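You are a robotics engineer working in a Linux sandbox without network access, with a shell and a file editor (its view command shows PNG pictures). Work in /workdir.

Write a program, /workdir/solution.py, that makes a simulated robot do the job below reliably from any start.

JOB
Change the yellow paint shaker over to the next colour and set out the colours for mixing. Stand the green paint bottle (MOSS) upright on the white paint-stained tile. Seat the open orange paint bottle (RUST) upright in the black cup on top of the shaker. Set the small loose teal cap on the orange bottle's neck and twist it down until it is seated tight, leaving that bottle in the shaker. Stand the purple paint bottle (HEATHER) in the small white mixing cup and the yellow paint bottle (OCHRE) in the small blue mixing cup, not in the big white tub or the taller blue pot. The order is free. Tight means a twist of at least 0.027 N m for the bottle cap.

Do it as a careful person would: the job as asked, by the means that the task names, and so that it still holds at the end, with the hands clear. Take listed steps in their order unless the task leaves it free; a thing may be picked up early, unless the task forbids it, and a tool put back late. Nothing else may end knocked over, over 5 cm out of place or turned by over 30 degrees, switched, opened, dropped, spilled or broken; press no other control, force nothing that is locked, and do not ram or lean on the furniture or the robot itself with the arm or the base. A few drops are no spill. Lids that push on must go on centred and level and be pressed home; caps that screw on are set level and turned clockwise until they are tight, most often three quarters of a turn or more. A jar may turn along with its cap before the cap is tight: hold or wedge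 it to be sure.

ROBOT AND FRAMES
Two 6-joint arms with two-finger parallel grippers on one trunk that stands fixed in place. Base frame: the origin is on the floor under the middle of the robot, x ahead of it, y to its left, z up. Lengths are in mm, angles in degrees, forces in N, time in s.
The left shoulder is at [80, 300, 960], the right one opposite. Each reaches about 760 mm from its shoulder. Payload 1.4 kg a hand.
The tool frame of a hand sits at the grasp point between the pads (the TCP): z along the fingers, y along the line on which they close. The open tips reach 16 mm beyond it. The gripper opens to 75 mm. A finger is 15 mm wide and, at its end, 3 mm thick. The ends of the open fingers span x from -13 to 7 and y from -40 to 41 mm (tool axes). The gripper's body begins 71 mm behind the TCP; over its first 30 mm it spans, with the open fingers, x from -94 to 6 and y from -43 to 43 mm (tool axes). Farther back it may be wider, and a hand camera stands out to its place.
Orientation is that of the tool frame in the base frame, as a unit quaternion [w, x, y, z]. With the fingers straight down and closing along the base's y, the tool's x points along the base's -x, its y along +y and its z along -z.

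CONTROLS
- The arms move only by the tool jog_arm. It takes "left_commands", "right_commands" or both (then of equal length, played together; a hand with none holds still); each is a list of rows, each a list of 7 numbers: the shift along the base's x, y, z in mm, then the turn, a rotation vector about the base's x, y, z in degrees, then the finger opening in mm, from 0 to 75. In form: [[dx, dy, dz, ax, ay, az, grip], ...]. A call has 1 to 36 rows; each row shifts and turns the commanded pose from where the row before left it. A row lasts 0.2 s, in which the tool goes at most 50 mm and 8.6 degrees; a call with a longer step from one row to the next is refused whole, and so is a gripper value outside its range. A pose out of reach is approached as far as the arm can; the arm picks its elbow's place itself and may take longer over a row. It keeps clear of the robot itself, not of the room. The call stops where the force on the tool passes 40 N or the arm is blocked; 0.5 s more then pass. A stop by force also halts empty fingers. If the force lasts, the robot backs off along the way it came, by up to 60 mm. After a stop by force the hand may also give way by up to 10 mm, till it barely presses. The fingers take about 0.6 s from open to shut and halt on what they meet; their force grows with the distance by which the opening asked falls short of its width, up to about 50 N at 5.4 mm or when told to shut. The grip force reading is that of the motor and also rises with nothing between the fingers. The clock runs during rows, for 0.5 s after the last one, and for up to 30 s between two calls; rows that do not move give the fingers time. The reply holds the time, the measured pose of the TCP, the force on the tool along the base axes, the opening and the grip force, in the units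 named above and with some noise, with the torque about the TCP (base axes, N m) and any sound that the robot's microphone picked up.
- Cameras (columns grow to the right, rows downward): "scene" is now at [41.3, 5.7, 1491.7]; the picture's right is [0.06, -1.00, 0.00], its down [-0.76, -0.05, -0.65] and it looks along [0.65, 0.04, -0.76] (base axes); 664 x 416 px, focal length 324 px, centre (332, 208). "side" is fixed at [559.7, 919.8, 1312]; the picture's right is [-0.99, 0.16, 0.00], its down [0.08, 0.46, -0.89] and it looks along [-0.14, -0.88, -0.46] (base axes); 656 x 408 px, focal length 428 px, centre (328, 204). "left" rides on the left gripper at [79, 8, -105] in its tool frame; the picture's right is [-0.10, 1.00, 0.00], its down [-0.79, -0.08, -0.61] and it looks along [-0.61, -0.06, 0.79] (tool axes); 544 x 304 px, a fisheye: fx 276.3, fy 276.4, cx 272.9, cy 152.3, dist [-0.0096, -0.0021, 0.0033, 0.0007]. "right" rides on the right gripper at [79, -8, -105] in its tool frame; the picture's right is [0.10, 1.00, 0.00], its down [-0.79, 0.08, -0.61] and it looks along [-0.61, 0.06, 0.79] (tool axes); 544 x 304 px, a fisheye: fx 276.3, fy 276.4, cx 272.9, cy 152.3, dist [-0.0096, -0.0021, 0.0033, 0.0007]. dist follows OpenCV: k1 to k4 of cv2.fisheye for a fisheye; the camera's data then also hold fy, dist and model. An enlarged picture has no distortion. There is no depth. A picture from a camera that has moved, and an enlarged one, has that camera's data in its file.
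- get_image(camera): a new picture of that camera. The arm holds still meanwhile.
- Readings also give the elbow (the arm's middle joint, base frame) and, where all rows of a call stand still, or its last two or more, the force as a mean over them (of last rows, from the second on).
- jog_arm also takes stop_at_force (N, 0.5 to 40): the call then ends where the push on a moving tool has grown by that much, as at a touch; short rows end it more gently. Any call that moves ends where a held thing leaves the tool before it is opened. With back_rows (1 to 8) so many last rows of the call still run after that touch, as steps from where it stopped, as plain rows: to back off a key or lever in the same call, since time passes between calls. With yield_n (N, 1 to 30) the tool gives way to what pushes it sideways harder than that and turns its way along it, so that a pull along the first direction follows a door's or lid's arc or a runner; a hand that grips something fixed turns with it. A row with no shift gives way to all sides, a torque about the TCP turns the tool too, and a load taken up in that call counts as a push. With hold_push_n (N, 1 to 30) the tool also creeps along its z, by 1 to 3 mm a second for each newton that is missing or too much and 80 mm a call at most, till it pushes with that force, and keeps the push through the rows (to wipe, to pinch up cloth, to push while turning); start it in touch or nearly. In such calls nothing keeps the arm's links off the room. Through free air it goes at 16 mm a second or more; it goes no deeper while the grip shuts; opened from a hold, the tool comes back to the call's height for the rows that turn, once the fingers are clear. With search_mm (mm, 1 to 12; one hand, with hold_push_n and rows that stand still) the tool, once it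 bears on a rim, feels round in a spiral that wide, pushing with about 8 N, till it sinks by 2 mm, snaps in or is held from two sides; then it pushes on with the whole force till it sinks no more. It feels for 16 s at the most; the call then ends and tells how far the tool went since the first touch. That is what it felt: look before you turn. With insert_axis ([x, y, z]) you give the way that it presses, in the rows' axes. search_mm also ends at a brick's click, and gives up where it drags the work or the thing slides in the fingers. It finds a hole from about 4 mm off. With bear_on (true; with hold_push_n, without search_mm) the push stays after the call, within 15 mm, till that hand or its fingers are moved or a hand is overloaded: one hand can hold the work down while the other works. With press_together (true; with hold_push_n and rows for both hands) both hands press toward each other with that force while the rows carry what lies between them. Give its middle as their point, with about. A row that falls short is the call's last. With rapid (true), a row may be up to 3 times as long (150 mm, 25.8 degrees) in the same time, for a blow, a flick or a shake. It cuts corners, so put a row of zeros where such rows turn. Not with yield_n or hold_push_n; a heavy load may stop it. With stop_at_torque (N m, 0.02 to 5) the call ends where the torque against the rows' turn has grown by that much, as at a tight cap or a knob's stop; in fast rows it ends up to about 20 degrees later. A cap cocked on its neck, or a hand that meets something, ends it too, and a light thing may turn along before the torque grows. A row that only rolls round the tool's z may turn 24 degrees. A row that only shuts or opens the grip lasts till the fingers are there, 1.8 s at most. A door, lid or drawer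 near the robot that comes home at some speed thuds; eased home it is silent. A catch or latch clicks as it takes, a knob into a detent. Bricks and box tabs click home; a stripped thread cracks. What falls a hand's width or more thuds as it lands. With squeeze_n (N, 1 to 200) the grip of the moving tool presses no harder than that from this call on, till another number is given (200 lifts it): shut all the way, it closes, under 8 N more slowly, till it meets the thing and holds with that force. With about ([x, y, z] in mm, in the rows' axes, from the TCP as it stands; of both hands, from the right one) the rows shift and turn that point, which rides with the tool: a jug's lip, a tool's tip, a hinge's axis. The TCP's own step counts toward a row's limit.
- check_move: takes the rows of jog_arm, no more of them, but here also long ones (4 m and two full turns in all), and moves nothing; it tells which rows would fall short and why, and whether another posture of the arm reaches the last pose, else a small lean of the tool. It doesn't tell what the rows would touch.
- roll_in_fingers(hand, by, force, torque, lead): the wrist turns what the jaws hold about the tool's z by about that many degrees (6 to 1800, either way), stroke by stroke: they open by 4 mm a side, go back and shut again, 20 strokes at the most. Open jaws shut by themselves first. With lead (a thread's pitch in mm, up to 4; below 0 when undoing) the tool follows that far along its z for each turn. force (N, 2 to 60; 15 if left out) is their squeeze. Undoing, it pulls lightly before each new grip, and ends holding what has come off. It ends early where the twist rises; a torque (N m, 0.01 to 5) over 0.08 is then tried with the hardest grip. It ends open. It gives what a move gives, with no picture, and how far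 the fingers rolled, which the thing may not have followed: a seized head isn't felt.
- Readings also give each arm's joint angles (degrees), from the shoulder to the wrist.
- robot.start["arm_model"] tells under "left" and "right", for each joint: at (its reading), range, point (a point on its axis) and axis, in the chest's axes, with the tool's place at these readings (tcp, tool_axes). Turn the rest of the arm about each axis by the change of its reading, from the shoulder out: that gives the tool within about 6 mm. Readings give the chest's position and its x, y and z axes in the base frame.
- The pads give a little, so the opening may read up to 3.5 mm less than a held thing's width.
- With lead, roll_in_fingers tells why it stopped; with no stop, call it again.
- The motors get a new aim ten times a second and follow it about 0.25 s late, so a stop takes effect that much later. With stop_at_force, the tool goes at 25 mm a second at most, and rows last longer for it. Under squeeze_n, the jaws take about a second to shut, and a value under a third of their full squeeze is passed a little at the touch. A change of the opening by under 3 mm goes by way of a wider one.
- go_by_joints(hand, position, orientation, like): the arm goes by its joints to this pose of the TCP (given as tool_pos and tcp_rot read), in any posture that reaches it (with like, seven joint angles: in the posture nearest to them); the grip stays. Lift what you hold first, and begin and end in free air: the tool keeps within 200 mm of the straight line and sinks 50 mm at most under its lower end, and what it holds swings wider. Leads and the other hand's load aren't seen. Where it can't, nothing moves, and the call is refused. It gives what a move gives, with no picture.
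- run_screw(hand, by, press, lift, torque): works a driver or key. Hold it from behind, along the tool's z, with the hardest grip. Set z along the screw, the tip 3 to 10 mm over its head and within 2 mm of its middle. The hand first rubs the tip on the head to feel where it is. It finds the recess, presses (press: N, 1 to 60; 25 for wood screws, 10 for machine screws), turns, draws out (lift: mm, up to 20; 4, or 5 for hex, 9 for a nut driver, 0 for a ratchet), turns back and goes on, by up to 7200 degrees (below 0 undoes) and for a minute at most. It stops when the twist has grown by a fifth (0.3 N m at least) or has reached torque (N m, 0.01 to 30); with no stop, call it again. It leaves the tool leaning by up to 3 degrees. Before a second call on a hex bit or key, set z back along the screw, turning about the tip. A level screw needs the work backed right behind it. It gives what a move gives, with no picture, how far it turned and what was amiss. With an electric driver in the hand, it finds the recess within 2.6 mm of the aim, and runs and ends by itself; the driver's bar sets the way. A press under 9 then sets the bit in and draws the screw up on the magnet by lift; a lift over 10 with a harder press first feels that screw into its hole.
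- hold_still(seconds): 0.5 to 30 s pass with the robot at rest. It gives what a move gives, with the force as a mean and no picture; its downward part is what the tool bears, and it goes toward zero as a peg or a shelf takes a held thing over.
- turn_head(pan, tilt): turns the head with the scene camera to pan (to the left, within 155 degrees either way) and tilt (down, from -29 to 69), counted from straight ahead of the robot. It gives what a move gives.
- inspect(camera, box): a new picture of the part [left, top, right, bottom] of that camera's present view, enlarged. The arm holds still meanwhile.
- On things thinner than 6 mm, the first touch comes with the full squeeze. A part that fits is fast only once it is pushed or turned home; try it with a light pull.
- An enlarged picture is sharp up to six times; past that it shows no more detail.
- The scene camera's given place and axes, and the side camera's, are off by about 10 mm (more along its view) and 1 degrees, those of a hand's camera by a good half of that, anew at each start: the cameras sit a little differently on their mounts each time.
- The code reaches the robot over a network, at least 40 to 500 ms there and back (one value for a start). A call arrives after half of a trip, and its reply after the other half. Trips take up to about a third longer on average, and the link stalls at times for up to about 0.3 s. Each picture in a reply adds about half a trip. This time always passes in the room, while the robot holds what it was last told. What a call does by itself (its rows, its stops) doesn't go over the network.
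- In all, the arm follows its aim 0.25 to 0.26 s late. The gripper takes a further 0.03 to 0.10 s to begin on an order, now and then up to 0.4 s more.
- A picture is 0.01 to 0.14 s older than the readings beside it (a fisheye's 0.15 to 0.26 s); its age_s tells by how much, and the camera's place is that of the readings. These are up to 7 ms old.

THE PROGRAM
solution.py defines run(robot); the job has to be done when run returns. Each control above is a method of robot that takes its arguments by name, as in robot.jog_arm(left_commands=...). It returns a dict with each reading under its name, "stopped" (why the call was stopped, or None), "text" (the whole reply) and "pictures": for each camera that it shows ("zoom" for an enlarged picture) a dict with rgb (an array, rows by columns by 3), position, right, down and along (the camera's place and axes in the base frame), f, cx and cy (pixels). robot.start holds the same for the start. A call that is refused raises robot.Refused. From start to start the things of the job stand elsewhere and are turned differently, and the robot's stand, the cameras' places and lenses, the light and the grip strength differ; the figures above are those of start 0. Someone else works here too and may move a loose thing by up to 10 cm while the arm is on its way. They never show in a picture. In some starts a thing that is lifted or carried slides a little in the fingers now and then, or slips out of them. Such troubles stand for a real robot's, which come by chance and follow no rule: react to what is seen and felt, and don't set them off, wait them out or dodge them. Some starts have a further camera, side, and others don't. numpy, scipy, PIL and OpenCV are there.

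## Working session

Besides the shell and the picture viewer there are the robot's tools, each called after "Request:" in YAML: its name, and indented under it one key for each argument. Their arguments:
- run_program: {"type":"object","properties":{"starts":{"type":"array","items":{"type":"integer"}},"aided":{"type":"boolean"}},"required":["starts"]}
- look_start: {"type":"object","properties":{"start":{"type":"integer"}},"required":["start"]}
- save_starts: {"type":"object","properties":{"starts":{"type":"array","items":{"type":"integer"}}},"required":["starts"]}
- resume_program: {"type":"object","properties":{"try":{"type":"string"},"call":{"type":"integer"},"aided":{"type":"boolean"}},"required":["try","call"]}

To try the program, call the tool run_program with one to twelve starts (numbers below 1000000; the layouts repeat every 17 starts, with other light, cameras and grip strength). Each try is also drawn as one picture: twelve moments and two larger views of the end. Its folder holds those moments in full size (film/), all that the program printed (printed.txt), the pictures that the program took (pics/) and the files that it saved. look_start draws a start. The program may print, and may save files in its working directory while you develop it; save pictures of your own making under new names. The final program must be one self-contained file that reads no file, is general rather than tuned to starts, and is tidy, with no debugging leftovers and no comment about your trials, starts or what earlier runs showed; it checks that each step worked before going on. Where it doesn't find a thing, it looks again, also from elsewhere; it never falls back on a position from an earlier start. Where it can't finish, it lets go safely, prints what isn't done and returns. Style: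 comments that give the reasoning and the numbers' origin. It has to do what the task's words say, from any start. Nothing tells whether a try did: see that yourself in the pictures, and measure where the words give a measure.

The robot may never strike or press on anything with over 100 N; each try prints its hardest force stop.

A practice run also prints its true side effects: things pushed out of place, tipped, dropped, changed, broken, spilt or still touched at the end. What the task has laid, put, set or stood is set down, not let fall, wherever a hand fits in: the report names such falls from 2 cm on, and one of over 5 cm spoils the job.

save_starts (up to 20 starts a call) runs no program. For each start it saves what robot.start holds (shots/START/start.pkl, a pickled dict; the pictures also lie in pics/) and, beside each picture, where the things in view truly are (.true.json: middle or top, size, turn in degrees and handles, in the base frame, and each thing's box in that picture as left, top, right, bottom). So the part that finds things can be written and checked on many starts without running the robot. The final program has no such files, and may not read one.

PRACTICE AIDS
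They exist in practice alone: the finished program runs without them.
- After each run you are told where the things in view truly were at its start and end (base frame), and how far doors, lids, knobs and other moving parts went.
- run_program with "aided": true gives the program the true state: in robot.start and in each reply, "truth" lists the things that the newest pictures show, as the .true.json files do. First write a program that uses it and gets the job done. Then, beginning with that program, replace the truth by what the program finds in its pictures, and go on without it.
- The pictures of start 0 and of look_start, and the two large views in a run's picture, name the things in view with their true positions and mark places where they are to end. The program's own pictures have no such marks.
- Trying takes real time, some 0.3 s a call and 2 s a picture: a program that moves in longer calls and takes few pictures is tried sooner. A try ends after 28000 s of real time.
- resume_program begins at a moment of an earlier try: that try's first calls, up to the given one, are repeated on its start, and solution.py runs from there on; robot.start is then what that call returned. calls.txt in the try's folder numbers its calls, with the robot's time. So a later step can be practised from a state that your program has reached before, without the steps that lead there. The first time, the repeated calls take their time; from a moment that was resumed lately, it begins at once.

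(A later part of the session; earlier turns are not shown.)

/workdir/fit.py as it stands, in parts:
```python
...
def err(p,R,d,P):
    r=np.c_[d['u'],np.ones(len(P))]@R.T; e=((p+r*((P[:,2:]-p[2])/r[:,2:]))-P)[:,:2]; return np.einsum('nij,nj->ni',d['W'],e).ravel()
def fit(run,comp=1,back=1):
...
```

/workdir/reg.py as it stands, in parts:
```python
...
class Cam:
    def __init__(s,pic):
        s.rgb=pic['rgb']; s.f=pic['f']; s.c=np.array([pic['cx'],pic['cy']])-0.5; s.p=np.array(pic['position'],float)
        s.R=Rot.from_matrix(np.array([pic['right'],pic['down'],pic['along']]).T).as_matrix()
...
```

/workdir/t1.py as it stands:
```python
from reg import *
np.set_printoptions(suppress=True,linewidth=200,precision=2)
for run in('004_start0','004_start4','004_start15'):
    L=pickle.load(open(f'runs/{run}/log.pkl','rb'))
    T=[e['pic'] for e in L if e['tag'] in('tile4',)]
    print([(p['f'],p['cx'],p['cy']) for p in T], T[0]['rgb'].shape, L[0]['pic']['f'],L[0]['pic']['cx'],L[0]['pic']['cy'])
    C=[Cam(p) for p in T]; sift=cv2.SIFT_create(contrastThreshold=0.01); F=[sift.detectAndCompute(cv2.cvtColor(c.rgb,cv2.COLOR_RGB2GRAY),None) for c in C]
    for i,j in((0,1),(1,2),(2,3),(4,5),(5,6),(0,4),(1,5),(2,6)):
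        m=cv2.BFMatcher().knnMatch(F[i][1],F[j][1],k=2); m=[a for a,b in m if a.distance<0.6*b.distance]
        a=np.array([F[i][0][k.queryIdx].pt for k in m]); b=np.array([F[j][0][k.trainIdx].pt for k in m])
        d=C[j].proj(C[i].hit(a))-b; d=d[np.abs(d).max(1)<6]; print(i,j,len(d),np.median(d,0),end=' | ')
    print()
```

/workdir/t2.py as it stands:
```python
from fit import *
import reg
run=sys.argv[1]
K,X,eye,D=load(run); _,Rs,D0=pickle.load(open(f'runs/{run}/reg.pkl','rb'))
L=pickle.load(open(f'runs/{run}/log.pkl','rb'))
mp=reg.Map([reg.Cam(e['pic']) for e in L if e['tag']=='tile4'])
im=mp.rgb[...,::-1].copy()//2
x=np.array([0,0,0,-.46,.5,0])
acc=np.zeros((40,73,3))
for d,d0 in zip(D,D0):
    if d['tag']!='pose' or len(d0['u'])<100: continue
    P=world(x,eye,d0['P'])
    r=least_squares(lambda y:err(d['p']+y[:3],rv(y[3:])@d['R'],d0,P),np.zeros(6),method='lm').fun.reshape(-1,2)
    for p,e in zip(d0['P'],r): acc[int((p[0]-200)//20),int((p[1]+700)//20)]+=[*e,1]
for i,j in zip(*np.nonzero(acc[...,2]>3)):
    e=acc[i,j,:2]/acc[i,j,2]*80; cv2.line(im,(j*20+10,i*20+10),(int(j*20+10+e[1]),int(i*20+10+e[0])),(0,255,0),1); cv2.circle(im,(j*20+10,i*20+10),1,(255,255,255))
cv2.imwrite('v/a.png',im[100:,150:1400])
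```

```bash
cd /workdir; cat runs/005_start*/notes.txt | tr -s ' '
```

```text
left [520. 330. 960.] err [-3.3 -2.3 2.5] dq [ -3.93 23.17 -12.96 -34.91 -1.65 -3.07] lag [-0.37 0.82 -0.65 -0.19 -0.38 -0.29] []
joint 0 mm/deg 8.0
 lag [0.13 0.12 0.12 0.27 0.23 0.18 0.15] steps [0.22 0.15 0.23 0.2 0.26 0.2 0.1 0.18 0.25 0.22] kick moves [0.2 0.15 0.06 0. 0.1 0.09 0.08 0.05]
 lag [-0.26 -0.26 -0.25 -0.4 -0.4 -0.21 -0.21] steps [-0.29 -0.33 -0.4 -0.32 -0.37 -0.28 -0.34 -0.3 -0.24 -0.31] kick moves [-0.13 -0.06 -0.06 -0.03 -0.13 -0.02 -0.07 -0.06]
joint 1 mm/deg 7.7
 lag [0.84 0.68 0.68 0.86 0.84 0.92 0.81] steps [0.64 0.71 0.77 0.4 0.48 0.53 0.61 0.68 0.72 0.34] kick moves [ 0.38 0. 0.01 -0.01 0.2 0.03 0.27 -0. ]
 lag [-0.69 -0.69 -0.68 -0.56 -0.56 -0.73 -0.68] steps [-0.75 -0.61 -0.67 -0.75 -0.83 -0.9 -0.72 -0.79 -0.87 -0.68] kick moves [-0.21 -0.17 -0.01 -0. -0.25 -0.17 -0.04 -0.06]
joint 2 mm/deg 6.8
 lag [0.32 0.31 0.31 0.18 0.19 0.48 0.48] steps [0.56 0.21 0.29 0.37 0.44 0.13 0.22 0.31 0.38 0.46] kick moves [ 0.38 0.08 0.33 -0. -0.09 0.14 0.39 -0.06]
 lag [-0.06 -0.03 -0.01 -0.19 -0.19 -0.41 -0.42] steps [-0.45 -0.2 -0.26 -0.31 -0.4 -0.28 -0.36 -0.42 -0.42 -0.26] kick moves [-0.07 -0.02 -0.19 -0.21 -0.04 -0.2 -0.05 0.13]
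joint 3 mm/deg 4.3
 lag [0.78 0.77 0.75 0.46 0.47 0.52 0.45] steps [0.53 0.38 0.48 0.09 0.17 0.31 0.13 0.21 0.3 0.39] kick moves [ 0.1 0. 0.01 -0.01 0.6 -0.02 -0.05 0.04]
 lag [ 0.13 0.13 0.13 -0.28 -0.29 -0.35 -0.34] steps [-0.41 0.14 0.06 -0.02 -0.1 -0.05 -0.13 -0.19 -0.27 0.1 ] kick moves [-0.47 0.04 0.01 -0.01 -0.24 -0.02 -0.08 -0.06]
joint 4 mm/deg 2.9
 lag [0.59 0.59 0.59 0.14 0.24 0.29 0.29] steps [0.19 0.27 0.87 0.53 0.51 0.59 0.35 0.43 0.31 0.39] kick moves [ 0.1 0.07 0.28 -0. -0.03 0.21 0.24 0.03]
 lag [-0.43 -0.43 -0.43 -0.11 -0.18 -0.33 -0.33] steps [-0.31 -0.39 -0.47 -0.55 0.06 -0.02 -0.1 -0.18 -0.19 -0.27] kick moves [ 0.07 -0.14 -0.03 -0.37 0.04 0. -0.31 0.07]
joint 5 mm/deg 0.8
 lag [ 0.54 0.54 0.54 -0.81 -0.81 -1.25 -0.34] steps [-0.26 -0.18 -0.1 -0.02 -1.11 -1.03 -0.95 -0.74 -0.66 -0.58] kick moves [ 0. 0.52 -0.39 0.26 0.65 0.65 -0.26 0. ]
 lag [-0.76 -0.76 -0.76 -0.59 -0.59 -1.19 -1.19] steps [-0.48 -0.56 -0.12 -0.99 -0.94 -1.02 -0.31 -0.39 -0.47 0.49] kick moves [ 0. 0. -0.52 0. 0.13 -0.13 -0.26 -0.52]
left [520. 330. 960.] err [-2.6 3. 2.1] dq [ 33.1 22.52 -12.63 -34.35 -2.02 33.65] lag [ 0.29 0.68 -0.55 -0.03 -0.23 0.22] []
joint 0 mm/deg 8.0
 lag [0.17 0.17 0.15 0.15 0.14 0.15 0.15] steps [0.16 0.17 0.15 0.12 0.19 0.16 0.11 0.17 0.2 0.26] kick moves [ 0.19 0.01 0.07 0.06 0.15 0.1 0.09 -0.01]
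 lag [-0.11 -0.11 -0.09 -0.41 -0.26 -0.31 -0.31] steps [-0.39 -0.38 -0.26 -0.32 -0.39 -0.28 -0.31 -0.39 -0.31 -0.35] kick moves [-0.25 -0.12 0.09 -0.09 -0.06 -0.05 -0.14 -0.14]
joint 1 mm/deg 7.7
 lag [0.77 0.77 0.77 0.97 0.97 1.1 1.1 ] steps [1.03 1.11 0.62 0.7 0.55 0.63 0.67 0.72 0.78 0.86] kick moves [-0. 0.03 0.21 -0.01 0.14 0.14 0.21 -0.09]
 lag [-0.72 -0.61 -0.6 -0.64 -0.62 -0.4 -0.36] steps [-0.46 -0.54 -0.52 -0.57 -0.66 -0.76 -0.83 -0.87 -0.8 -0.62] kick moves [-0.57 0.01 -0.18 0.01 -0.07 -0.13 -0.23 0.25]
joint 2 mm/deg 6.8
 lag [ 0.51 0.52 0.51 0.07 0.07 -0.23 -0.22] steps [-0.14 -0.06 0.02 0.14 0.25 0.23 0.05 0.13 0.15 0.25] kick moves [ 0.07 0.04 0.1 0.09 -0.05 0.05 0.03 0.01]
 lag [-0.58 -0.58 -0.55 -0.42 -0.39 -0.26 -0.25] steps [-0.05 -0.14 -0.22 -0.31 -0.04 -0.15 -0.22 -0.13 -0.22 -0.29] kick moves [ 0.08 -0.26 0.04 -0.32 -0.39 -0.03 -0. -0.04]
joint 3 mm/deg 4.3
 lag [-0.32 -0.31 -0.31 -0.37 -0.37 -0.12 -0.12] steps [-0.1 -0.05 0.04 -0.36 -0.25 -0.16 -0.08 0. 0.08 0.16] kick moves [ 0.39 0.11 0.01 0. 0.09 0.2 -0.11 0.28]
 lag [-0.27 -0.27 -0.27 -0.37 -0.37 -0.05 -0.06] steps [-0.14 -0.22 -0.3 -0.41 -0.51 -0.57 -0.65 -0.72 -0.74 -0.79] kick moves [-0.01 0. -0.55 0.32 -0.23 -0.13 -0.14 -0.05]
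joint 4 mm/deg 2.9
 lag [0.45 0.2 0.21 0.21 0.21 0.02 0.02] steps [0.1 0.18 0.26 0.21 0.29 0.37 0.41 0.49 0.5 0.2 ] kick moves [-0. 0.24 0. -0.01 0.17 0.1 0.35 0.03]
 lag [-0.45 -0.49 -0.49 -0.49 -0.49 -0.56 -0.56] steps [-0.64 -0.69 -0.77 -0.53 -0.61 -0.69 -0.53 -0.61 -0.59 -0.6 ] kick moves [-0.07 -0. -0.04 0.07 -0.42 -0.04 -0.14 -0.24]
joint 5 mm/deg 0.8
 lag [ 1.11 1.11 1.11 -0.5 -0.5 -0.43 -0.43] steps [-0.48 0.39 0.47 -0.76 -0.42 -0.34 -0.13 -0.05 -0.75 0.25] kick moves [ 0.26 0. 0.13 -0.13 -0.91 1.04 -0.39 0. ]
 lag [ 0.08 -0.18 -0.31 0.52 0.52 0.57 0.57] steps [-0.16 0.15 -0.19 0.12 0.04 0.34 0.26 -0.47 -0.55 -0.11] kick moves [-0.13 -0.39 0.65 -1.31 0.39 0. 0.91 -1.3 ]
```

```bash
mkdir -p /workdir/src /workdir/old; cd /workdir; mv base.py kin.py reg.py fit*.py t1.py t2.py old/; cat > src/a_geometry.py <<'E'
"""Change the paint shaker over to RUST and set the other colours out for mixing.

Units are mm, degrees, N and s. A pose is a 4 x 4 matrix in the base frame.
"""
from functools import cached_property

import cv2
import numpy as np
from scipy.ndimage import gaussian_filter1d, map_coordinates
from scipy.spatial.transform import Rotation

# The bench top is the level from which all heights are counted. The calibration
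# moves cameras and arms to agree with it, so the figure is only a first guess.
BENCH = 800.0
UP = np.array([0.0, 0.0, 1.0])


class Setback(Exception):
    """A step did not work; the job takes a fresh look and tries again."""


# ---------------------------------------------------------------- geometry

def turn(vector):
    return Rotation.from_rotvec(vector, degrees=True).as_matrix()


def turn_vector(matrix):
    return Rotation.from_matrix(matrix).as_rotvec(degrees=True)


def unit(v):
    return v / np.linalg.norm(v, axis=-1, keepdims=True)


def make_pose(position, rotation=np.eye(3)):
    position = np.asarray(position, float)
    pose = np.zeros(np.broadcast_shapes(position.shape[:-1], rotation.shape[:-2]) + (4, 4))
    pose[..., :3, :3], pose[..., :3, 3], pose[..., 3, 3] = rotation, position, 1
    return pose


def nudge(six):
    """The pose for a small shift and turn."""
    return make_pose(six[:3], turn(six[3:6]))


def shifted(pose, by):
    return make_pose(by) @ pose


def turned_about(pose, point, vector):
    return make_pose(point, turn(vector)) @ make_pose(-np.asarray(point)) @ pose


def transform(pose, points):
    return np.asarray(points) @ pose[:3, :3].T + pose[:3, 3]


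def hand_axes(yaw, pitch):
    """Tool axes with level jaws: the fingers lean by pitch from straight down, toward yaw."""
    return turn([0, 0, yaw]) @ turn([0, -pitch, 0]) @ np.diag([-1.0, 1.0, -1.0])


def tilt_of(pose):
    return np.degrees(np.arccos(np.clip(pose[2, 2], -1, 1)))


def solve(residuals, spread, rounds=4, outlier=2.5):
    """Robust Gauss-Newton for parameters that are a priori 0 +- spread.

    The residuals come in standard deviations; those beyond `outlier` lose
    their weight. Returns the parameters and their standard deviations.
    """
    spread = np.asarray(spread, float)
    y, eye = np.zeros(len(spread)), np.eye(len(spread))
    for k in range(rounds):
        r = residuals(y * spread)
        jacobian = np.array([residuals((y + 1e-4 * e) * spread) - r for e in eye]).T / 1e-4
        scale = max(outlier, 3 * np.median(np.abs(r))) if k < rounds - 1 else outlier
        weighted = jacobian.T / (1 + (r / scale) ** 2)
        normal = weighted @ jacobian + eye
        y -= np.linalg.solve(normal, weighted @ r + y)
    return y * spread, np.sqrt(np.diag(np.linalg.inv(normal))) * spread

E
cat > src/b_pictures.py <<'E'

# ---------------------------------------------------------------- pictures

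def told_pose(picture):
    axes = np.array([picture["right"], picture["down"], picture["along"]]).T
    return make_pose(picture["position"], Rotation.from_matrix(axes).as_matrix())


class View:
    """An enlarged, hence undistorted, picture with the best known pose of its camera."""

    def __init__(self, picture, camera):
        self.camera, self.rgb, self.f = camera, picture["rgb"], picture["f"]
        self.centre = np.array([picture["cx"], picture["cy"]]) - 0.5
        self.pose = self.told = told_pose(picture)
        self.gain = np.ones(3)
        self.hands = []

    @property
    def eye(self):
        return self.pose[:3, 3]

    def project(self, points):
        local = (np.asarray(points) - self.eye) @ self.pose[:3, :3]
        return self.centre + self.f * local[..., :2] / np.maximum(local[..., 2:], 1.0)

    def rays(self, pixels):
        """Directions in the camera's own axes."""
        flat = (np.asarray(pixels, float) - self.centre) / self.f
        return np.concatenate([flat, np.ones_like(flat[..., :1])], -1)

    def hit(self, pixels, height):
        return meet_level(self.pose, self.rays(pixels), height)

    def contains(self, pixels, border=1):
        size = np.array(self.rgb.shape[1::-1])
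        return ((pixels >= border) & (pixels <= size - 1 - border)).all(-1)


def meet_level(camera, rays, height):
    """Where rays, given in a camera's axes, meet a level plane."""
    rays = rays @ camera[:3, :3].T
    return camera[:3, 3] + rays * ((height - camera[2, 3]) / rays[..., 2])[..., None]


class GrainMap:
    """The bench's wood grain and the cutting mat's grid, seen from above at 1 mm a pixel.

    A hand camera's picture laid over this map tells where the hand truly is,
    which the motors' readings do only to a centimetre and several degrees.
    """

    CORNER, SIZE = np.array([200, -700]), (800, 1450)
    MAT_THICKNESS = 2.0  # from the mat's parallax against the wood

    def __init__(self, views):
        cells = np.moveaxis(np.indices(self.SIZE), 0, -1) + self.CORNER
        self.points = np.dstack([cells, np.full(self.SIZE, BENCH)])
        self.camera = views[0].pose
        self.grain = np.zeros(self.SIZE, np.float32)
        self.wood, self.mat = np.zeros((2, *self.SIZE), bool)
        for view in views:
            seen, *layers = self.from_above(view)
            for mine, new in zip((self.grain, self.wood, self.mat), layers):
                mine[seen] = new[seen]

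    def from_above(self, view):
        pixels = view.project(self.points).astype(np.float32)
        rgb = cv2.remap(cv2.GaussianBlur(view.rgb, (0, 0), 0.6), pixels, None, cv2.INTER_LINEAR)
        # A band-pass of the log brightness, scaled to equal contrast, ignores shadows.
        grain = np.log(rgb.sum(2, dtype=np.float32) + 20)
        grain = cv2.GaussianBlur(grain, (0, 0), 0.8) - cv2.GaussianBlur(grain, (0, 0), 3.5)
        grain /= np.sqrt(cv2.GaussianBlur(grain * grain, (0, 0), 5) + 2e-5)
        hue, saturation, value = cv2.split(cv2.cvtColor(cv2.blur(rgb, (3, 3)), cv2.COLOR_RGB2HSV))
        wood = (hue > 5) & (hue < 24) & (saturation > 45) & (saturation < 165) & (value > 65)
        mat = (hue > 150) & (hue < 176) & (saturation > 100) & (value > 80)
        return view.contains(pixels, 7), grain, wood, mat

    def match(self, view, reach, half, count):
        """Seek about `count` patches of the view in the map, up to `reach` mm off.

        Returns for each its ray in the view, its true place and a 2 x 2 weight:
        grain fixes a patch far better across its lines than along them.
        """
        seen, grain, wood, mat = self.from_above(view)
        pixel_length = ((self.points - view.eye) ** 2).sum(2) / (view.eye[2] - BENCH) / view.f
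        usable = seen & (wood | mat) & (self.wood | self.mat) & (pixel_length < 3)
        usable = cv2.blur(usable.astype(np.float32), (2 * half + 1,) * 2) > 0.97
        wide = half + reach
        usable[:wide] = usable[-wide:] = usable[:, :wide] = usable[:, -wide:] = False
        stride = max(6, int(np.sqrt(usable.sum() / count)))
        cells, found, weights = [], [], []
        for i, j in np.argwhere(usable[::stride, ::stride]) * stride:
            score = cv2.matchTemplate(self.grain[i - wide:i + wide + 1, j - wide:j + wide + 1],
                                      grain[i - half:i + half + 1, j - half:j + half + 1],
                                      cv2.TM_CCOEFF_NORMED)
            a, b = np.unravel_index(score.argmax(), score.shape)
            if score[a, b] < 0.35 or min(a, b) == 0 or max(a, b) == 2 * reach:
                continue
            s = score[a - 1:a + 2, b - 1:b + 2].astype(float)
            skew = (s[0, 2] + s[2, 0] - s[0, 0] - s[2, 2]) / 4
            bend = np.array([[2 * s[1, 1] - s[0, 1] - s[2, 1], skew],
                             [skew, 2 * s[1, 1] - s[1, 0] - s[1, 2]]])
            if np.linalg.det(bend) < 1e-5:
                continue
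            peak = np.linalg.solve(bend, [(s[2, 1] - s[0, 1]) / 2, (s[1, 2] - s[1, 0]) / 2])
            cell = (i + a - reach, j + b - reach)
            cells.append(self.points[i, j])
            found.append([*(self.CORNER + cell + peak), BENCH, self.mat[cell]])
            # 0.15 is the scatter that is left when a picture's pose is fitted freely.
            weights.append(np.linalg.cholesky(bend / (1.03 - s[1, 1])).T / 0.15)
        if len(found) < 15:
            return None
        found = np.array(found)
        map_rays = transform(np.linalg.inv(self.camera), found[:, :3])
        places = meet_level(self.camera, map_rays, BENCH + self.MAT_THICKNESS * found[:, 3])
        return view.rays(view.project(cells)), places, np.array(weights)

    def register(self, view, pivot, spread, reaches):
        """Correct the view's pose, which may be off by `spread` (mm, degrees) about `pivot`.

        Returns the matches that agree, or None, with the pose as it was.
        """
        first = view.pose

        def camera(x):
            return shifted(turned_about(first, pivot, x[3:]), x[:3])

        for reach in reaches:
            matches = self.match(view, reach, 18 if reach > 5 else 12, 150)
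            if matches is None:
                break
            if reach > 10:  # a wide search also finds look-alikes of a patch
                guess = meet_level(view.pose, matches[0], BENCH)[:, :2]
                _, agree = cv2.findHomography(guess, matches[1][:, :2].copy(), cv2.RANSAC, 3.0)
                if agree is None or agree.sum() < 15:
                    break
                matches = [m[agree.ravel() > 0] for m in matches]
            x, _ = solve(lambda x: grain_misfit(camera(x), *matches).ravel(), np.repeat(spread, 3), 6)
            view.pose = camera(x)
        else:
            agree = np.abs(grain_misfit(view.pose, *matches)).max(1) < 3
            if agree.sum() >= 20 and agree.mean() > 0.6:
                return [m[agree] for m in matches]
        view.pose = first
        return None


def grain_misfit(camera, rays, places, weights):
    miss = meet_level(camera, rays, places[:, 2]) - places
    return np.einsum("nij,nj->ni", weights, miss[:, :2])

E
cat > src/d_arm.py <<'E'

# ---------------------------------------------------------------- arms

class Arm:
    """One arm: its kinematics as read and as they truly are, and its motion."""

    JOINTS = [0, 1, 3, 4, 5, 6]  # the readings' third joint is a dummy
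    # Measured by laying hand pictures over the grain map: the gears' play to
    # either side, and the wrist's sag when the hand sticks out level.
    PLAY = np.array([0.15, 0.04, 0.01, 0.02, 0.05, 0.03])
    WRIST_SAG = 0.9
    # Measured by moving single joints: how far each comes to rest behind its aim.
    TRAIL = np.array([0.22, 0.68, 0.30, 0.25, 0.30, 0.25])
    # How far joint zeros, the camera's mount and the shoulder's mount may be off.
    ERROR_SPREAD = np.r_[[2.0] * 6, [4.0] * 3, [0.5] * 3, 1.5, 1.5, 3.0, 0.3, 1.0, 0.3]

    def __init__(self, rig, side):
        self.rig, self.side = rig, side
        self.outward = 1 if side == "left" else -1
        start = rig.robot.start
        model = start["arm_model"][side]
        at, self.limits, points, axes = (np.array(model[k], float)[self.JOINTS]
                                         for k in ("at", "range", "point", "axis"))
        # The links, each in its own axes; with all of them level the tool points down.
        points = np.vstack([points, model["tcp"]]) + start["chest position"]
        points[4] = points[5] = points[5] + axes[5] * ((points[4] - points[5]) @ axes[5])
        self.shoulder = points[0]
        self.links = [r.T @ (b - a) for r, a, b in zip(self.link_axes(at), points, points[1:])]
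        self.mount = np.linalg.inv(self.read_pose(at)) @ told_pose(start["pictures"][side])
        self.error = np.zeros(len(self.ERROR_SPREAD))
        self.slack, self.drift = np.zeros(6), np.zeros(3)
        self.angles = at
        self.note(start)
        self.aim, self.opening = self.angles.copy(), 75.0
        self.load = self.grasp = None  # the thing held, and its pose in the tool frame

    # -- kinematics

    def link_axes(self, q):
        def about(axis, angle):
            return turn(np.multiply.outer(angle, np.eye(3)[axis]))

        q = np.moveaxis(np.asarray(q), -1, 0)
        swing = about(2, -self.outward * q[0])
        wrist = swing @ about(1, q[1] + q[2] + q[3] - 180)
        lean = wrist @ about(0, self.outward * (q[4] - 90))
        return [swing, swing @ about(1, q[1]), swing @ about(1, q[1] + q[2] - 90), wrist, lean,
                lean @ about(2, self.outward * q[5]) @ hand_axes(0, 0)]

    def link_poses(self, q):
        """Each link's axes at its far end; the last is the tool."""
        place, poses = self.shoulder, []
        for axes, link in zip(self.link_axes(q), self.links):
            place = place + axes @ link
            poses.append(make_pose(place, axes))
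        return poses

    def read_pose(self, q):
        """The tool pose that the robot would report at these joint angles."""
        return self.link_poses(q)[-1]

    def read_angles(self, pose):
        """The inverse of read_pose with the elbow up; NaN out of reach."""
        axes = pose[..., :3, :3]
        wrist = pose[..., :3, 3] - axes @ self.links[5] - self.shoulder
        swing = np.degrees(np.arctan2(wrist[..., 1], wrist[..., 0]))
        m = turn(np.multiply.outer(-swing, UP)) @ axes @ hand_axes(0, 0)
        pitch = np.arctan2(m[..., 0, 2], m[..., 2, 2])
        lean, roll = -np.arcsin(m[..., 1, 2]), np.arctan2(m[..., 1, 0], m[..., 1, 1])
        # In the arm's plane a vector is z + i x, so that a joint multiplies by exp(i angle).
        base, upper, fore, short = (link[2] + 1j * link[0] for link in self.links[:4])
        span = wrist[..., 2] + 1j * np.hypot(wrist[..., 0], wrist[..., 1]) - base - short * np.exp(1j * pitch)
        cosine = (abs(span) ** 2 - abs(upper) ** 2 - abs(fore) ** 2) / (2 * abs(upper * fore))
        elbow = np.arccos(np.where(abs(cosine) <= 1, cosine, np.nan)) - np.angle(fore / upper)
        with np.errstate(invalid="ignore"):
            lift = np.angle(span / (upper + fore * np.exp(1j * elbow)))
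        lift, elbow, pitch, lean, roll = np.degrees([lift, elbow, pitch, lean, roll])
        return np.stack([-self.outward * swing, lift, elbow + 90, pitch - lift - elbow + 90,
                         self.outward * lean + 90, self.outward * roll], -1)

    def sag(self, q):
        """The two wrist joints give under the hand's weight."""
        sag = np.zeros_like(q)
        pitch, lean = np.radians(180 - q[..., 1:4].sum(-1)), np.radians(q[..., 4] - 90)
        sag[..., 3] = self.WRIST_SAG * np.sin(pitch)
        sag[..., 4] = -0.5 * self.WRIST_SAG * np.sin(lean) * np.cos(pitch)
        return sag

    def stand(self, error):
        return make_pose(self.shoulder) @ nudge(error[12:]) @ make_pose(-self.shoulder)

    def modelled_pose(self, q, error):
        return self.stand(error) @ self.read_pose(q + error[:6] + self.sag(q))

    def camera_mount(self, error):
        return shifted(turned_about(self.mount, self.mount[:3, 3], error[9:12]), error[6:9])

    @property
    def pose(self):
        """Where the tool truly is."""
        return shifted(self.modelled_pose(self.angles + self.slack, self.error), self.drift)

    def angles_for(self, pose):
        """The joint angles, play aside, that truly bring the tool to a pose."""
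        pose = np.linalg.inv(self.stand(self.error)) @ shifted(pose, -self.drift)
        q = self.read_angles(pose) - self.error[:6]
        return q - self.sag(q - self.sag(q))

    def leeway(self, q):
        """Degrees to the nearest joint limit; a straight elbow counts as one."""
        straight = 90 - np.degrees(np.arctan2(self.links[2][0], self.links[2][2]))
        room = np.minimum(q - self.limits[:, 0], self.limits[:, 1] - q).min(-1)
        return np.nan_to_num(np.minimum(room, (q[..., 2] - straight - 12) / 1.5), nan=-99)

    # -- motion

    def note(self, reply):
        """Take in new readings. The angles come in tenths of a degree, too coarse
        at arm's length, so they are trimmed to agree with the tool's position."""
        q = np.array(reply[self.side + "_joint angles"], float)[self.JOINTS]
        miss = reply[self.side + "_tool_pos"] - self.read_pose(q)[:3, 3]
        self.pass_through(q + np.linalg.pinv(self.jacobian(q)[:3], 0.03) @ miss)
        self.gap = reply[self.side + "_finger_gap"]
        self.force = np.array(reply[self.side + "_force"])

    def pass_through(self, q):
        """A link follows its motor only once the gear's play is taken up."""
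        self.slack = np.clip(self.slack - (q - self.angles), -self.PLAY, self.PLAY)
        self.angles = q

    def jacobian(self, q):
        """The tool's shift and turn for a degree of each joint."""
        here, moved = self.read_pose(q), self.read_pose(q + 0.01 * np.eye(6))
        return np.c_[moved[:, :3, 3] - here[:3, 3], turn_vector(moved[:, :3, :3] @ here[:3, :3].T)].T / 0.01

    def send(self, aims, **options):
        """Play a list of joint aims, one to a row."""
        for k in range(0, len(aims), 36):
            poses = self.read_pose(np.vstack([self.aim, aims[k:k + 36]]))
            turns = turn_vector(poses[1:, :3, :3] @ poses[:-1, :3, :3].transpose(0, 2, 1))
            rows = np.c_[np.diff(poses[:, :3, 3], axis=0), turns, np.full(len(turns), self.opening)]
            reply = self.rig.call("jog_arm", **{self.side + "_commands": rows.tolist()}, **options)
            self.aim = np.array(aims[k:k + 36][-1])
            short = np.linalg.norm(poses[-1, :3, 3] - reply[self.side + "_tool_pos"])
            if reply["stopped"] or short > 16:  # friction alone leaves up to a centimetre
                self.aim = self.angles.copy()
                raise Setback(f"the {self.side} arm stopped: {reply['stopped'] or 'it fell short'}")
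        return reply

    def rows_along(self, path, step):
        """Cut a path through joint angles into rows of `step` mm, slower at both ends."""
        path = np.array(path)
        fine = np.vstack([np.linspace(a, b, 20, endpoint=False) for a, b in zip(path, path[1:])] + [path[-1]])
        poses = self.read_pose(fine)
        shifts = np.linalg.norm(np.diff(poses[:, :3, 3], axis=0), axis=1)
        turns = np.linalg.norm(turn_vector(poses[1:, :3, :3] @ poses[:-1, :3, :3].transpose(0, 2, 1)), axis=1)
        rows = np.r_[0, np.cumsum(np.maximum(shifts / step, turns / 6.5) + 1e-9)]
        speed = np.ones(int(np.ceil(rows[-1])) + 2)
        speed[0], speed[-2:] = 0.5, (0.7, 0.3)
        marks = np.cumsum(speed) / speed.sum() * rows[-1]
        return np.array([np.interp(marks, rows, joint) for joint in fine.T]).T

    def follow(self, path, step=30.0):
        """Go through a list of joint angles, each joint aimed ahead by what it trails."""
        start = self.angles + self.slack
        rows = self.rows_along([start, *path], step)
        lead = np.clip((self.aim - self.angles) / self.TRAIL, -1, 1)
        slack, aims = self.slack, []
        for row, move in zip(rows, np.diff(np.vstack([start, rows]), axis=0)):
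            lead = np.clip(lead + move / 0.1, -1, 1)
            slack = np.clip(slack - move / 0.1 * self.PLAY, -self.PLAY, self.PLAY)
            aims.append(row - slack + lead * self.TRAIL)
        for row in rows[:-3]:
            self.pass_through(row)
        self.send(aims)

    def line_to(self, goal, start=None):
        """Joint angles along the straight line to a pose."""
        start = self.pose if start is None else start
        shift = goal[:3, 3] - start[:3, 3]
        swing = turn_vector(goal[:3, :3] @ start[:3, :3].T)
        count = 2 + int(max(np.linalg.norm(shift) / 12, np.linalg.norm(swing) / 6))
        part = np.linspace(0, 1, count)[1:, None]
        return self.angles_for(make_pose(start[:3, 3] + part * shift, turn(part * swing) @ start[:3, :3]))

    def glide(self, goal, step=10.0):
        path = self.line_to(goal)
        if self.leeway(path).min() < 0.5:
            raise Setback(f"the {self.side} arm cannot reach along that line")
        self.follow(path, step)

    def settle(self, goal, within=(0.8, 1.2), tries=10):
        """Trim the tool's place until it is `within` (sideways, in height) of the goal.

        The joints stick and then jump by 0.1 to 0.4 degrees, so only those that have
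        something to gain are moved, and one that stays stuck is urged more each time.
        """
        urge = np.zeros(6)
        for k in range(tries + 1):
            pose = self.pose
            miss = np.r_[goal[:3, 3] - pose[:3, 3], turn_vector(goal[:3, :3] @ pose[:3, :3].T)]
            if np.hypot(*miss[:2]) < within[0] and abs(miss[2]) < within[1] and np.abs(miss[3:]).max() < 1.2:
                return True
            if k == tries:
                return False
            weight = 1 / np.array([within[0], within[0], within[1], 0.9, 0.9, 0.9])
            move = fewest_joints(self.jacobian(self.angles) * weight[:, None], miss * weight)
            way, before = np.sign(move), self.angles
            urge = np.where(urge * way > 0, urge, 0)
            slack = np.where(way == 0, self.slack, -way * self.PLAY)
            aim = before + move + self.slack - slack + 0.75 * way * self.TRAIL + urge
            self.send([np.where(way == 0, before + 0.5 * (self.aim - before), aim)])
            urge = np.where(np.abs(self.angles - before) < 0.4 * np.abs(move), urge + 0.12 * way, urge)

    def set_jaws(self, opening, squeeze=200):
        self.opening = opening
        self.send([self.aim] * 2, squeeze_n=squeeze)


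def fewest_joints(jacobian, miss):
    """The joint moves that best remove a miss, when each joint moved adds its own scatter."""
    best, best_cost = None, np.inf
    for choice in range(1, 64):
        used = (choice >> np.arange(6)) % 2 == 1
        part = jacobian[:, used]
        move = np.zeros(6)
        move[used] = np.linalg.solve(part.T @ part + 0.05 * np.eye(used.sum()), part.T @ miss)
        cost = ((jacobian @ move - miss) ** 2).sum() + ((0.1 * part) ** 2).sum()
        if cost < best_cost:
            best, best_cost = move, cost
    return best

E
cat > src/e_rig.py <<'E'

# ---------------------------------------------------------------- the robot as a whole

class Rig:
    """Both arms and the cameras, calibrated against the bench."""

    FINGERTIP = np.array([6.0, 38.0, 16.0])  # the open tip's corner nearest the hand camera
    WIDE_BOX = [102.0, 52.0, 442.0, 252.0]  # 74 degrees of a hand camera: both tips and the bench

    def __init__(self, robot):
        self.robot = robot
        self.arms = [Arm(self, "left"), Arm(self, "right")]
        self.left, self.right = self.arms
        self.head_error = np.zeros(6)
        self.gains = {}
        self.map = None

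    def call(self, control, **arguments):
        reply = getattr(self.robot, control)(**arguments)
        for arm in self.arms:
            if arm.side + "_tool_pos" in reply:
                arm.note(reply)
        return reply

    def enlarge(self, camera, box):
        reply = self.robot.inspect(camera=camera, box=[float(edge) for edge in box])
        view = View(reply["pictures"]["zoom"], camera)
        view.gain = self.gains.get(camera, view.gain)
        view.hands = [(arm.pose, arm.gap) for arm in self.arms]
        return view

    def head_view(self, box):
        view = self.enlarge("scene", box)
        view.pose = view.told @ nudge(self.head_error)
        return view

    def turn_head(self, pan, tilt):
        self.call("turn_head", pan=pan, tilt=tilt)
        self.call("hold_still", seconds=0.5)
        rows, columns = self.robot.start["pictures"]["scene"]["rgb"].shape[:2]
        self.whole_scene = self.head_view([0, 0, columns, rows])

    def survey(self):
        """The part of the bench that the arms reach, in overlapping fourfold enlargements."""
        whole = self.whole_scene
        size = np.array(whole.rgb.shape[1::-1])
        corners = whole.project([[x, y, BENCH] for x in (270, 900) for y in (-560, 640)])
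        low, high = np.clip(corners.min(0), 0, size), np.clip(corners.max(0), 0, size)
        tile = size / 4
        counts = np.ceil((high - low - tile) / (0.9 * tile)).astype(int) + 1
        return [self.head_view([u, v, u + tile[0], v + tile[1]])
                for v in np.linspace(low[1], high[1] - tile[1], counts[1]).round()
                for u in np.linspace(low[0], high[0] - tile[0], counts[0]).round()]

    def head_close_up(self, point, radius):
        whole = self.whole_scene
        size = np.array(whole.rgb.shape[1::-1])
        # More than sixfold shows no more detail.
        half = size / 2 * max(1 / 6, 2 * radius * whole.f / np.linalg.norm(point - whole.eye) / size[1])
        middle = np.clip(whole.project(point), half, size - half)
        return self.head_view([*(middle - half), *(middle + half)])

    def hand_picture(self, arm, box):
        view = self.enlarge(arm.side, box)
        arm.pass_through(arm.read_angles(view.told @ np.linalg.inv(arm.mount)))
        view.pose = arm.pose @ arm.camera_mount(arm.error)
        return view

    def hand_view(self, arm):
        """A wide picture from a hand; where it shows enough grain it also trims the arm's pose."""
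        view = self.hand_picture(arm, self.WIDE_BOX)
        before = arm.pose[:3, 3]
        if self.map.register(view, before, (0.5, 0.06), (5,)):
            miss = (view.pose @ np.linalg.inv(arm.camera_mount(arm.error)))[:3, 3] - before
            swing = arm.jacobian(arm.angles)[:3, 0]
            arm.slack[0] = np.clip(arm.slack[0] + miss @ swing / (swing @ swing), -arm.PLAY[0], arm.PLAY[0])
            arm.drift = arm.drift + before + miss - arm.pose[:3, 3]
            trace("reg", arm.side, miss, arm.drift)
        else:
            trace("reg failed", arm.side)
        return view

    def hand_close_up(self, arm, point, radius):
        lens = self.robot.start["pictures"][arm.side]
        local = transform(np.linalg.inv(arm.pose @ arm.camera_mount(arm.error)), point)
        # A fisheye's radius grows with the angle; its small distortion doesn't matter for aiming.
        off_axis = np.arctan2(np.hypot(*local[:2]), local[2])
        middle = [lens["cx"], lens["cy"]] + lens["f"] * off_axis * unit(local[:2])
        half = min(140, lens["f"] * radius / np.linalg.norm(local))
        middle = np.clip(middle, half, np.array(lens["rgb"].shape[1::-1]) - half)
        return self.hand_picture(arm, [*(middle - half), *(middle + half)])

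    # -- calibration

    def rest_angles(self, arm):
        """Swung out to the side, beside the bench and out of the head's view."""
        return arm.read_angles(make_pose([120, 560 * arm.outward, BENCH + 215], hand_axes(70 * arm.outward, 10)))

    def clear_the_view(self):
        """From wherever they begin, lift the hands over all the paint things and swing them aside."""
        for arm in self.arms:
            pose = arm.pose
            rise = max(0, BENCH + 200 - pose[2, 3])
            # The wrist can point straight down only low or near, so the hand draws back as it rises.
            back = unit((arm.shoulder - pose[:3, 3]) * [1, 1, 0])
            arm.follow([arm.read_angles(shifted(pose, rise * (UP + 0.6 * back))), self.rest_angles(arm)])

    def calibrate(self):
        """Find the true poses of the head camera and the arms. Returns a survey of the bench."""
        self.turn_head(0, 50)
        survey = self.survey()
        self.map = GrainMap(survey)
        shots, tips = [], {}
        for arm in self.arms:
            views = []
            # Distance, swing inward, height, then the hand's own yaw and pitch: varied, so
            # that each joint's error shows by itself, and 50 mm above the loaded shaker.
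            for far, swing, high, yaw, pitch in ((370, -10, 190, 0, 5), (420, -5, 200, 50, 30),
                                                 (560, 5, 215, 0, 50), (440, 15, 195, -50, 30),
                                                 (400, 25, 250, 0, 25), (430, 30, 190, 55, 25),
                                                 (550, 42, 200, -10, 42), (450, 38, 190, -40, 25)):
                heading = -swing * arm.outward
                place = arm.shoulder * [1, 1, 0] + turn([0, 0, heading]) @ [far, 0, BENCH + high]
                arm.follow([arm.read_angles(make_pose(place, hand_axes(heading - yaw * arm.outward, pitch)))], 40)
                view = self.hand_picture(arm, self.WIDE_BOX)
                views.append(view)
                matches = self.map.register(view, view.eye, (20, 5), (50, 8, 3))
                if matches:
                    shots.append((arm, arm.angles + arm.slack, view.pose, matches))
            arm.follow([self.rest_angles(arm)], 40)
            tips[arm] = self.fingertips(arm, views)
            trace("calibration shots", arm.side, sum(shot[0] is arm for shot in shots))
            if sum(shot[0] is arm for shot in shots) < 4:
                raise Setback(f"the {arm.side} hand's camera does not recognise the bench")
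            self.gains[arm.side] = self.white_balance(views)
        self.gains["scene"] = self.white_balance(survey)
        self.fit_errors(shots, tips)
        for view in survey + [self.whole_scene]:
            view.pose, view.gain = view.told @ nudge(self.head_error), self.gains["scene"]
        self.map = GrainMap(survey)
        return survey

    def white_balance(self, views):
        """Gains that give the bench's wood the same colour in every camera and light."""
        points, samples = self.map.points[::8, ::8][self.map.wood[::8, ::8]], []
        for view in views:
            pixels = view.project(points)
            u, v = pixels[view.contains(pixels)].astype(int).T
            samples.append(view.rgb[v, u])
        samples = np.vstack(samples).astype(float)
        samples = samples[samples[:, 0] > 0.6 * np.percentile(samples[:, 0], 80)]  # not the fingers
        return WOOD_RGB / np.median(samples, axis=0)

    def fingertips(self, arm, views):
        """Rays to both open fingertips: the points of what is dark in all pictures."""
        brightest = np.sort([view.rgb[..., 0] for view in views], axis=0)[-2]
        brightest = cv2.resize(brightest, None, fx=4, fy=4, interpolation=cv2.INTER_CUBIC)
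        view, rays = views[0], []
        for side in (-1, 1):
            tip, root = transform(np.linalg.inv(arm.mount), self.FINGERTIP * [[1, side, 1], [1, side, 0]])
            tip, root = (view.centre + view.f * p[:2] / p[2] for p in (tip, root))
            corner = np.maximum(4 * (tip - 45), 0).astype(int)
            window = brightest[corner[1]:corner[1] + 400, corner[0]:corner[0] + 360]
            _, dark = cv2.threshold(window, 0, 1, cv2.THRESH_BINARY_INV | cv2.THRESH_OTSU)
            _, labels, stats, _ = cv2.connectedComponentsWithStats(dark)
            finger = np.argwhere(labels == 1 + stats[1:, cv2.CC_STAT_AREA].argmax())[:, ::-1]
            finger = (finger + corner + 0.5) / 4 - 0.5
            along = finger @ unit(arm.mount[2, :2])
            rays.append(view.rays(finger[along > along.max() - 1].mean(0))[:2])
        return np.array(rays)

    def fit_errors(self, shots, tips):
        """One least-squares fit of the head's and both arms' errors to all that was seen."""
        head, terms = self.map.camera, []
        for arm, q, camera, (rays, places, weights) in shots:
            # The arm model is good to 0.3 mm and 0.05 degrees. That error is common to all
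            # of a picture's matches, so it is whitened out rather than counted for each.
            misfit = grain_misfit(camera, rays, places, weights).ravel()
            common = np.array([grain_misfit(camera @ nudge(step), rays, places, weights).ravel() - misfit
                               for step in np.diag([0.3] * 3 + [0.05] * 3)]).T
            basis, sizes, _ = np.linalg.svd(common, full_matrices=False)
            terms.append((arm, q, rays, transform(np.linalg.inv(head), places), places[:, 2], weights,
                          basis, 1 - 1 / np.sqrt(1 + sizes ** 2)))

        def split(x):
            return dict(zip(self.arms, x[6:].reshape(2, -1)))

        def residuals(x):
            errors, parts = split(x), []
            mounts = {arm: arm.camera_mount(errors[arm]) for arm in self.arms}
            for arm, q, rays, head_rays, heights, weights, basis, shrink in terms:
                places = meet_level(head @ nudge(x), head_rays, heights)
                r = grain_misfit(arm.modelled_pose(q, errors[arm]) @ mounts[arm], rays, places, weights).ravel()
                parts.append(r - basis @ (shrink * (r @ basis)))
            for arm in self.arms:
                local = transform(np.linalg.inv(mounts[arm]), self.FINGERTIP * [[1, -1, 1], [1, 1, 1]])
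                parts.append((local[:, :2] / local[:, 2:] - tips[arm]).ravel() / TIP_SD)
            return np.concatenate(parts)

        x, sd = solve(residuals, np.r_[10, 10, 20, 1, 1, 1, Arm.ERROR_SPREAD, Arm.ERROR_SPREAD], 5, 6.0)
        self.head_error = x[:6]
        for arm, error in split(x).items():
            arm.error = error
            trace("calibrated", arm.side, error)
        trace("head", x[:6], "rms", residuals(x).std(), "tips", residuals(x)[-8:])
        self.tips = tips  # DEV

E
cat > src/dev.py <<'E'

import pickle as _pickle, time as _time, traceback as _tb
np.set_printoptions(suppress=True, linewidth=220, precision=2)
_REC = []
def trace(*a):
    t = next((r['time_s'] for _, _, r in reversed(_REC) if isinstance(r, dict) and 'time_s' in r), 0)
    n = sum(1 for c, _, r in _REC if c == 'inspect')
    with open('notes.txt', 'a') as f:
        print(f'[{len(_REC)} {t:.0f}s]', ' '.join(' '.join((f'{x:.2f}' if isinstance(x, float) else str(x)).split()) for x in a), file=f)
class Recorder:
    def __init__(s, robot): s._r = robot; s.start = robot.start; s.Refused = robot.Refused
    def __getattr__(s, name):
        def f(**k):
            try: r = getattr(s._r, name)(**k)
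            except s.Refused as e:
                _REC.append((name, k, str(e))); trace('REFUSED', name, e); raise
            _REC.append((name, k, r))
            if 'truth' in r: s.truth = r['truth']
            for key in r:
                if 'sound' in key or 'heard' in key or 'short' in key: trace('REPLY', key, r[key])
            if r.get('stopped'): trace('STOPPED', r['stopped'])
            return r
        return f
_run = run
def run(robot):
    try: _run(Recorder(robot))
    except Exception: trace(_tb.format_exc()); raise
    finally:
        if not getattr(robot, 'replay', False):
            slim = [(c, k, {**r, 'pictures': {n: {a: b for a, b in p.items() if a != 'rgb'} for n, p in r['pictures'].items()}} if isinstance(r, dict) else r) for c, k, r in _REC]
            _pickle.dump((robot.start, slim), open('rec.pkl', 'wb'))
E
sed -i "s/if not getattr(robot, 'replay', False):/if 'replay' not in vars(robot):/" src/dev.py
cat > build.sh <<'E'
#!/bin/bash
# usage: build.sh [experiment file]   (development build, with recording)
cd /workdir; cat src/[a-z]_*.py $1 src/dev.py > solution.py; python3 -m py_compile solution.py
E
chmod +x build.sh; mkdir -p exp; cat > exp/e1.py <<'E'
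WOOD_RGB=np.array([180.,140,100]); TIP_SD=10
def run(robot):
    rig=Rig(robot); rig.clear_the_view(); rig.calibrate()
    for arm in rig.arms:
        o=arm.outward
        for p,yaw,pit in(([400,300*o,1000],0,15),([400,20*o,990],-40*o,20),([400,20*o,900],-40*o,20),([390,20*o,905],-10*o,45),([400,20*o,990],-40*o,20),([560,300*o,990],0,50)):
            goal=make_pose(p,hand_axes(yaw,pit))
            arm.follow([arm.angles_for(goal)]); trace('miss',arm.pose[:3,3]-p)
            ok=arm.settle(goal); trace('settled',ok,arm.pose[:3,3]-p); rig.hand_view(arm)
        arm.follow([rig.rest_angles(arm)])
E
./build.sh exp/e1.py; cat > replay.py <<'E'
import pickle,cv2,glob,importlib.util,sys,os,numpy as np
class Done(BaseException): pass
def load(run):
    start,rec=pickle.load(open(f'/workdir/runs/{run}/rec.pkl','rb')); return start,rec
def withpic(run,i,r):
    for n,p in r['pictures'].items():
        if 'rgb' not in p: p['rgb']=cv2.imread(f'/workdir/runs/{run}/pics/{i+1:03d}_{n}.png')[...,::-1].copy()
    return r
class Replay:
    class Refused(Exception): pass
    def __init__(s,run,stop=10**9): s.run=run; s.start,s.rec=load(run); s.i=0; s.replay=True; s.stop=stop
    def __getattr__(s,name):
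        def f(**k):
            if s.i>=min(len(s.rec),s.stop): raise Done()
            c,_,r=s.rec[s.i]
            if c!=name: print('replay diverged at',s.i,c,name); raise Done()
            s.i+=1
            if isinstance(r,str): raise s.Refused(r)
            return withpic(s.run,s.i-1,r)
        return f
def module(path='/workdir/solution.py',quiet=False):
    sp=importlib.util.spec_from_file_location('S',path); S=importlib.util.module_from_spec(sp); sys.modules['S']=S; sp.loader.exec_module(S)
    S.trace=(lambda *a:None) if quiet else (lambda *a:print(' '.join(' '.join((f'{x:.2f}' if isinstance(x,float) else str(x)).split()) for x in a)))
    return S
E
python3 - <<'E'
import sys; sys.path.insert(0,'/workdir')
import replay,pickle,numpy as np
S=replay.module()
class R: start=pickle.load(open('/workdir/shots/3/start.pkl','rb'))
rig=S.Rig(R)
for a in rig.arms:
    print(np.array(a.links),a.shoulder,a.mount[:3,3],a.angles,a.read_angles(a.read_pose(a.angles)),a.read_pose(a.angles)[:3,3],rig.rest_angles(a))
    for far, swing, high, yaw, pitch in ((370, -10, 190, 0, 5), (420, -5, 200, 50, 30),(560, 5, 215, 0, 50), (440, 15, 195, -50, 30),(400, 25, 250, 0, 25), (430, 30, 190, 55, 25),(550, 42, 200, -10, 42), (450, 38, 190, -40, 25)):
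        heading = -swing * a.outward
        place = a.shoulder * [1, 1, 0] + S.turn([0, 0, heading]) @ [far, 0, 800 + high]
        T=S.make_pose(place, S.hand_axes(heading - yaw * a.outward, pitch)); q=a.read_angles(T); print(a.leeway(q).round(),np.abs(a.read_pose(q)-T).max().round(2),end=' | ')
E
```

```text
[[ 20.    -0.    40.9 ]
 [ -0.01  -0.02 264.04]
 [245.03  -0.02  59.91]
 [  0.02   0.04 -73.93]
 [  0.     0.     0.  ]
 [ 44.06   0.01 166.31]] [ 60.  299.9 919.1] [  79.11    7.32 -105.28] [ 0.27 26.81 93.24 59.74 89.91 -0.3 ] [ 0.27 26.81 93.24 59.74 89.91 -0.3 ] [398.  298.3 884.4] [-76.65  -0.26  95.97  74.35  88.85  -6.55]
8.0 0.0 | 23.0 0.0 | 30.0 0.0 | 22.0 0.0 | 20.0 0.0 | 16.0 0.0 | 23.0 0.0 | 21.0 0.0 | [[ 20.     0.03  40.9 ]
 [  0.03  -0.02 263.99]
 [244.96  -0.04  60.06]
 [  0.02   0.07 -74.  ]
 [  0.     0.     0.  ]
 [ 43.99  -0.06 166.31]] [  60.  -300.1  919.1] [  78.75   -8.16 -105.02] [ 0.23 26.83 93.37 60.52 90.38 -0.3 ] [ 0.24 26.83 93.37 60.52 90.38 -0.29] [ 394.1 -300.1  884.5] [-76.63  -0.32  96.05  74.34  88.85  -6.53]
8.0 0.04 | 23.0 0.04 | 30.0 0.04 | 22.0 0.04 | 20.0 0.03 | 16.0 0.03 | 23.0 0.03 | 21.0 0.03 | 
```

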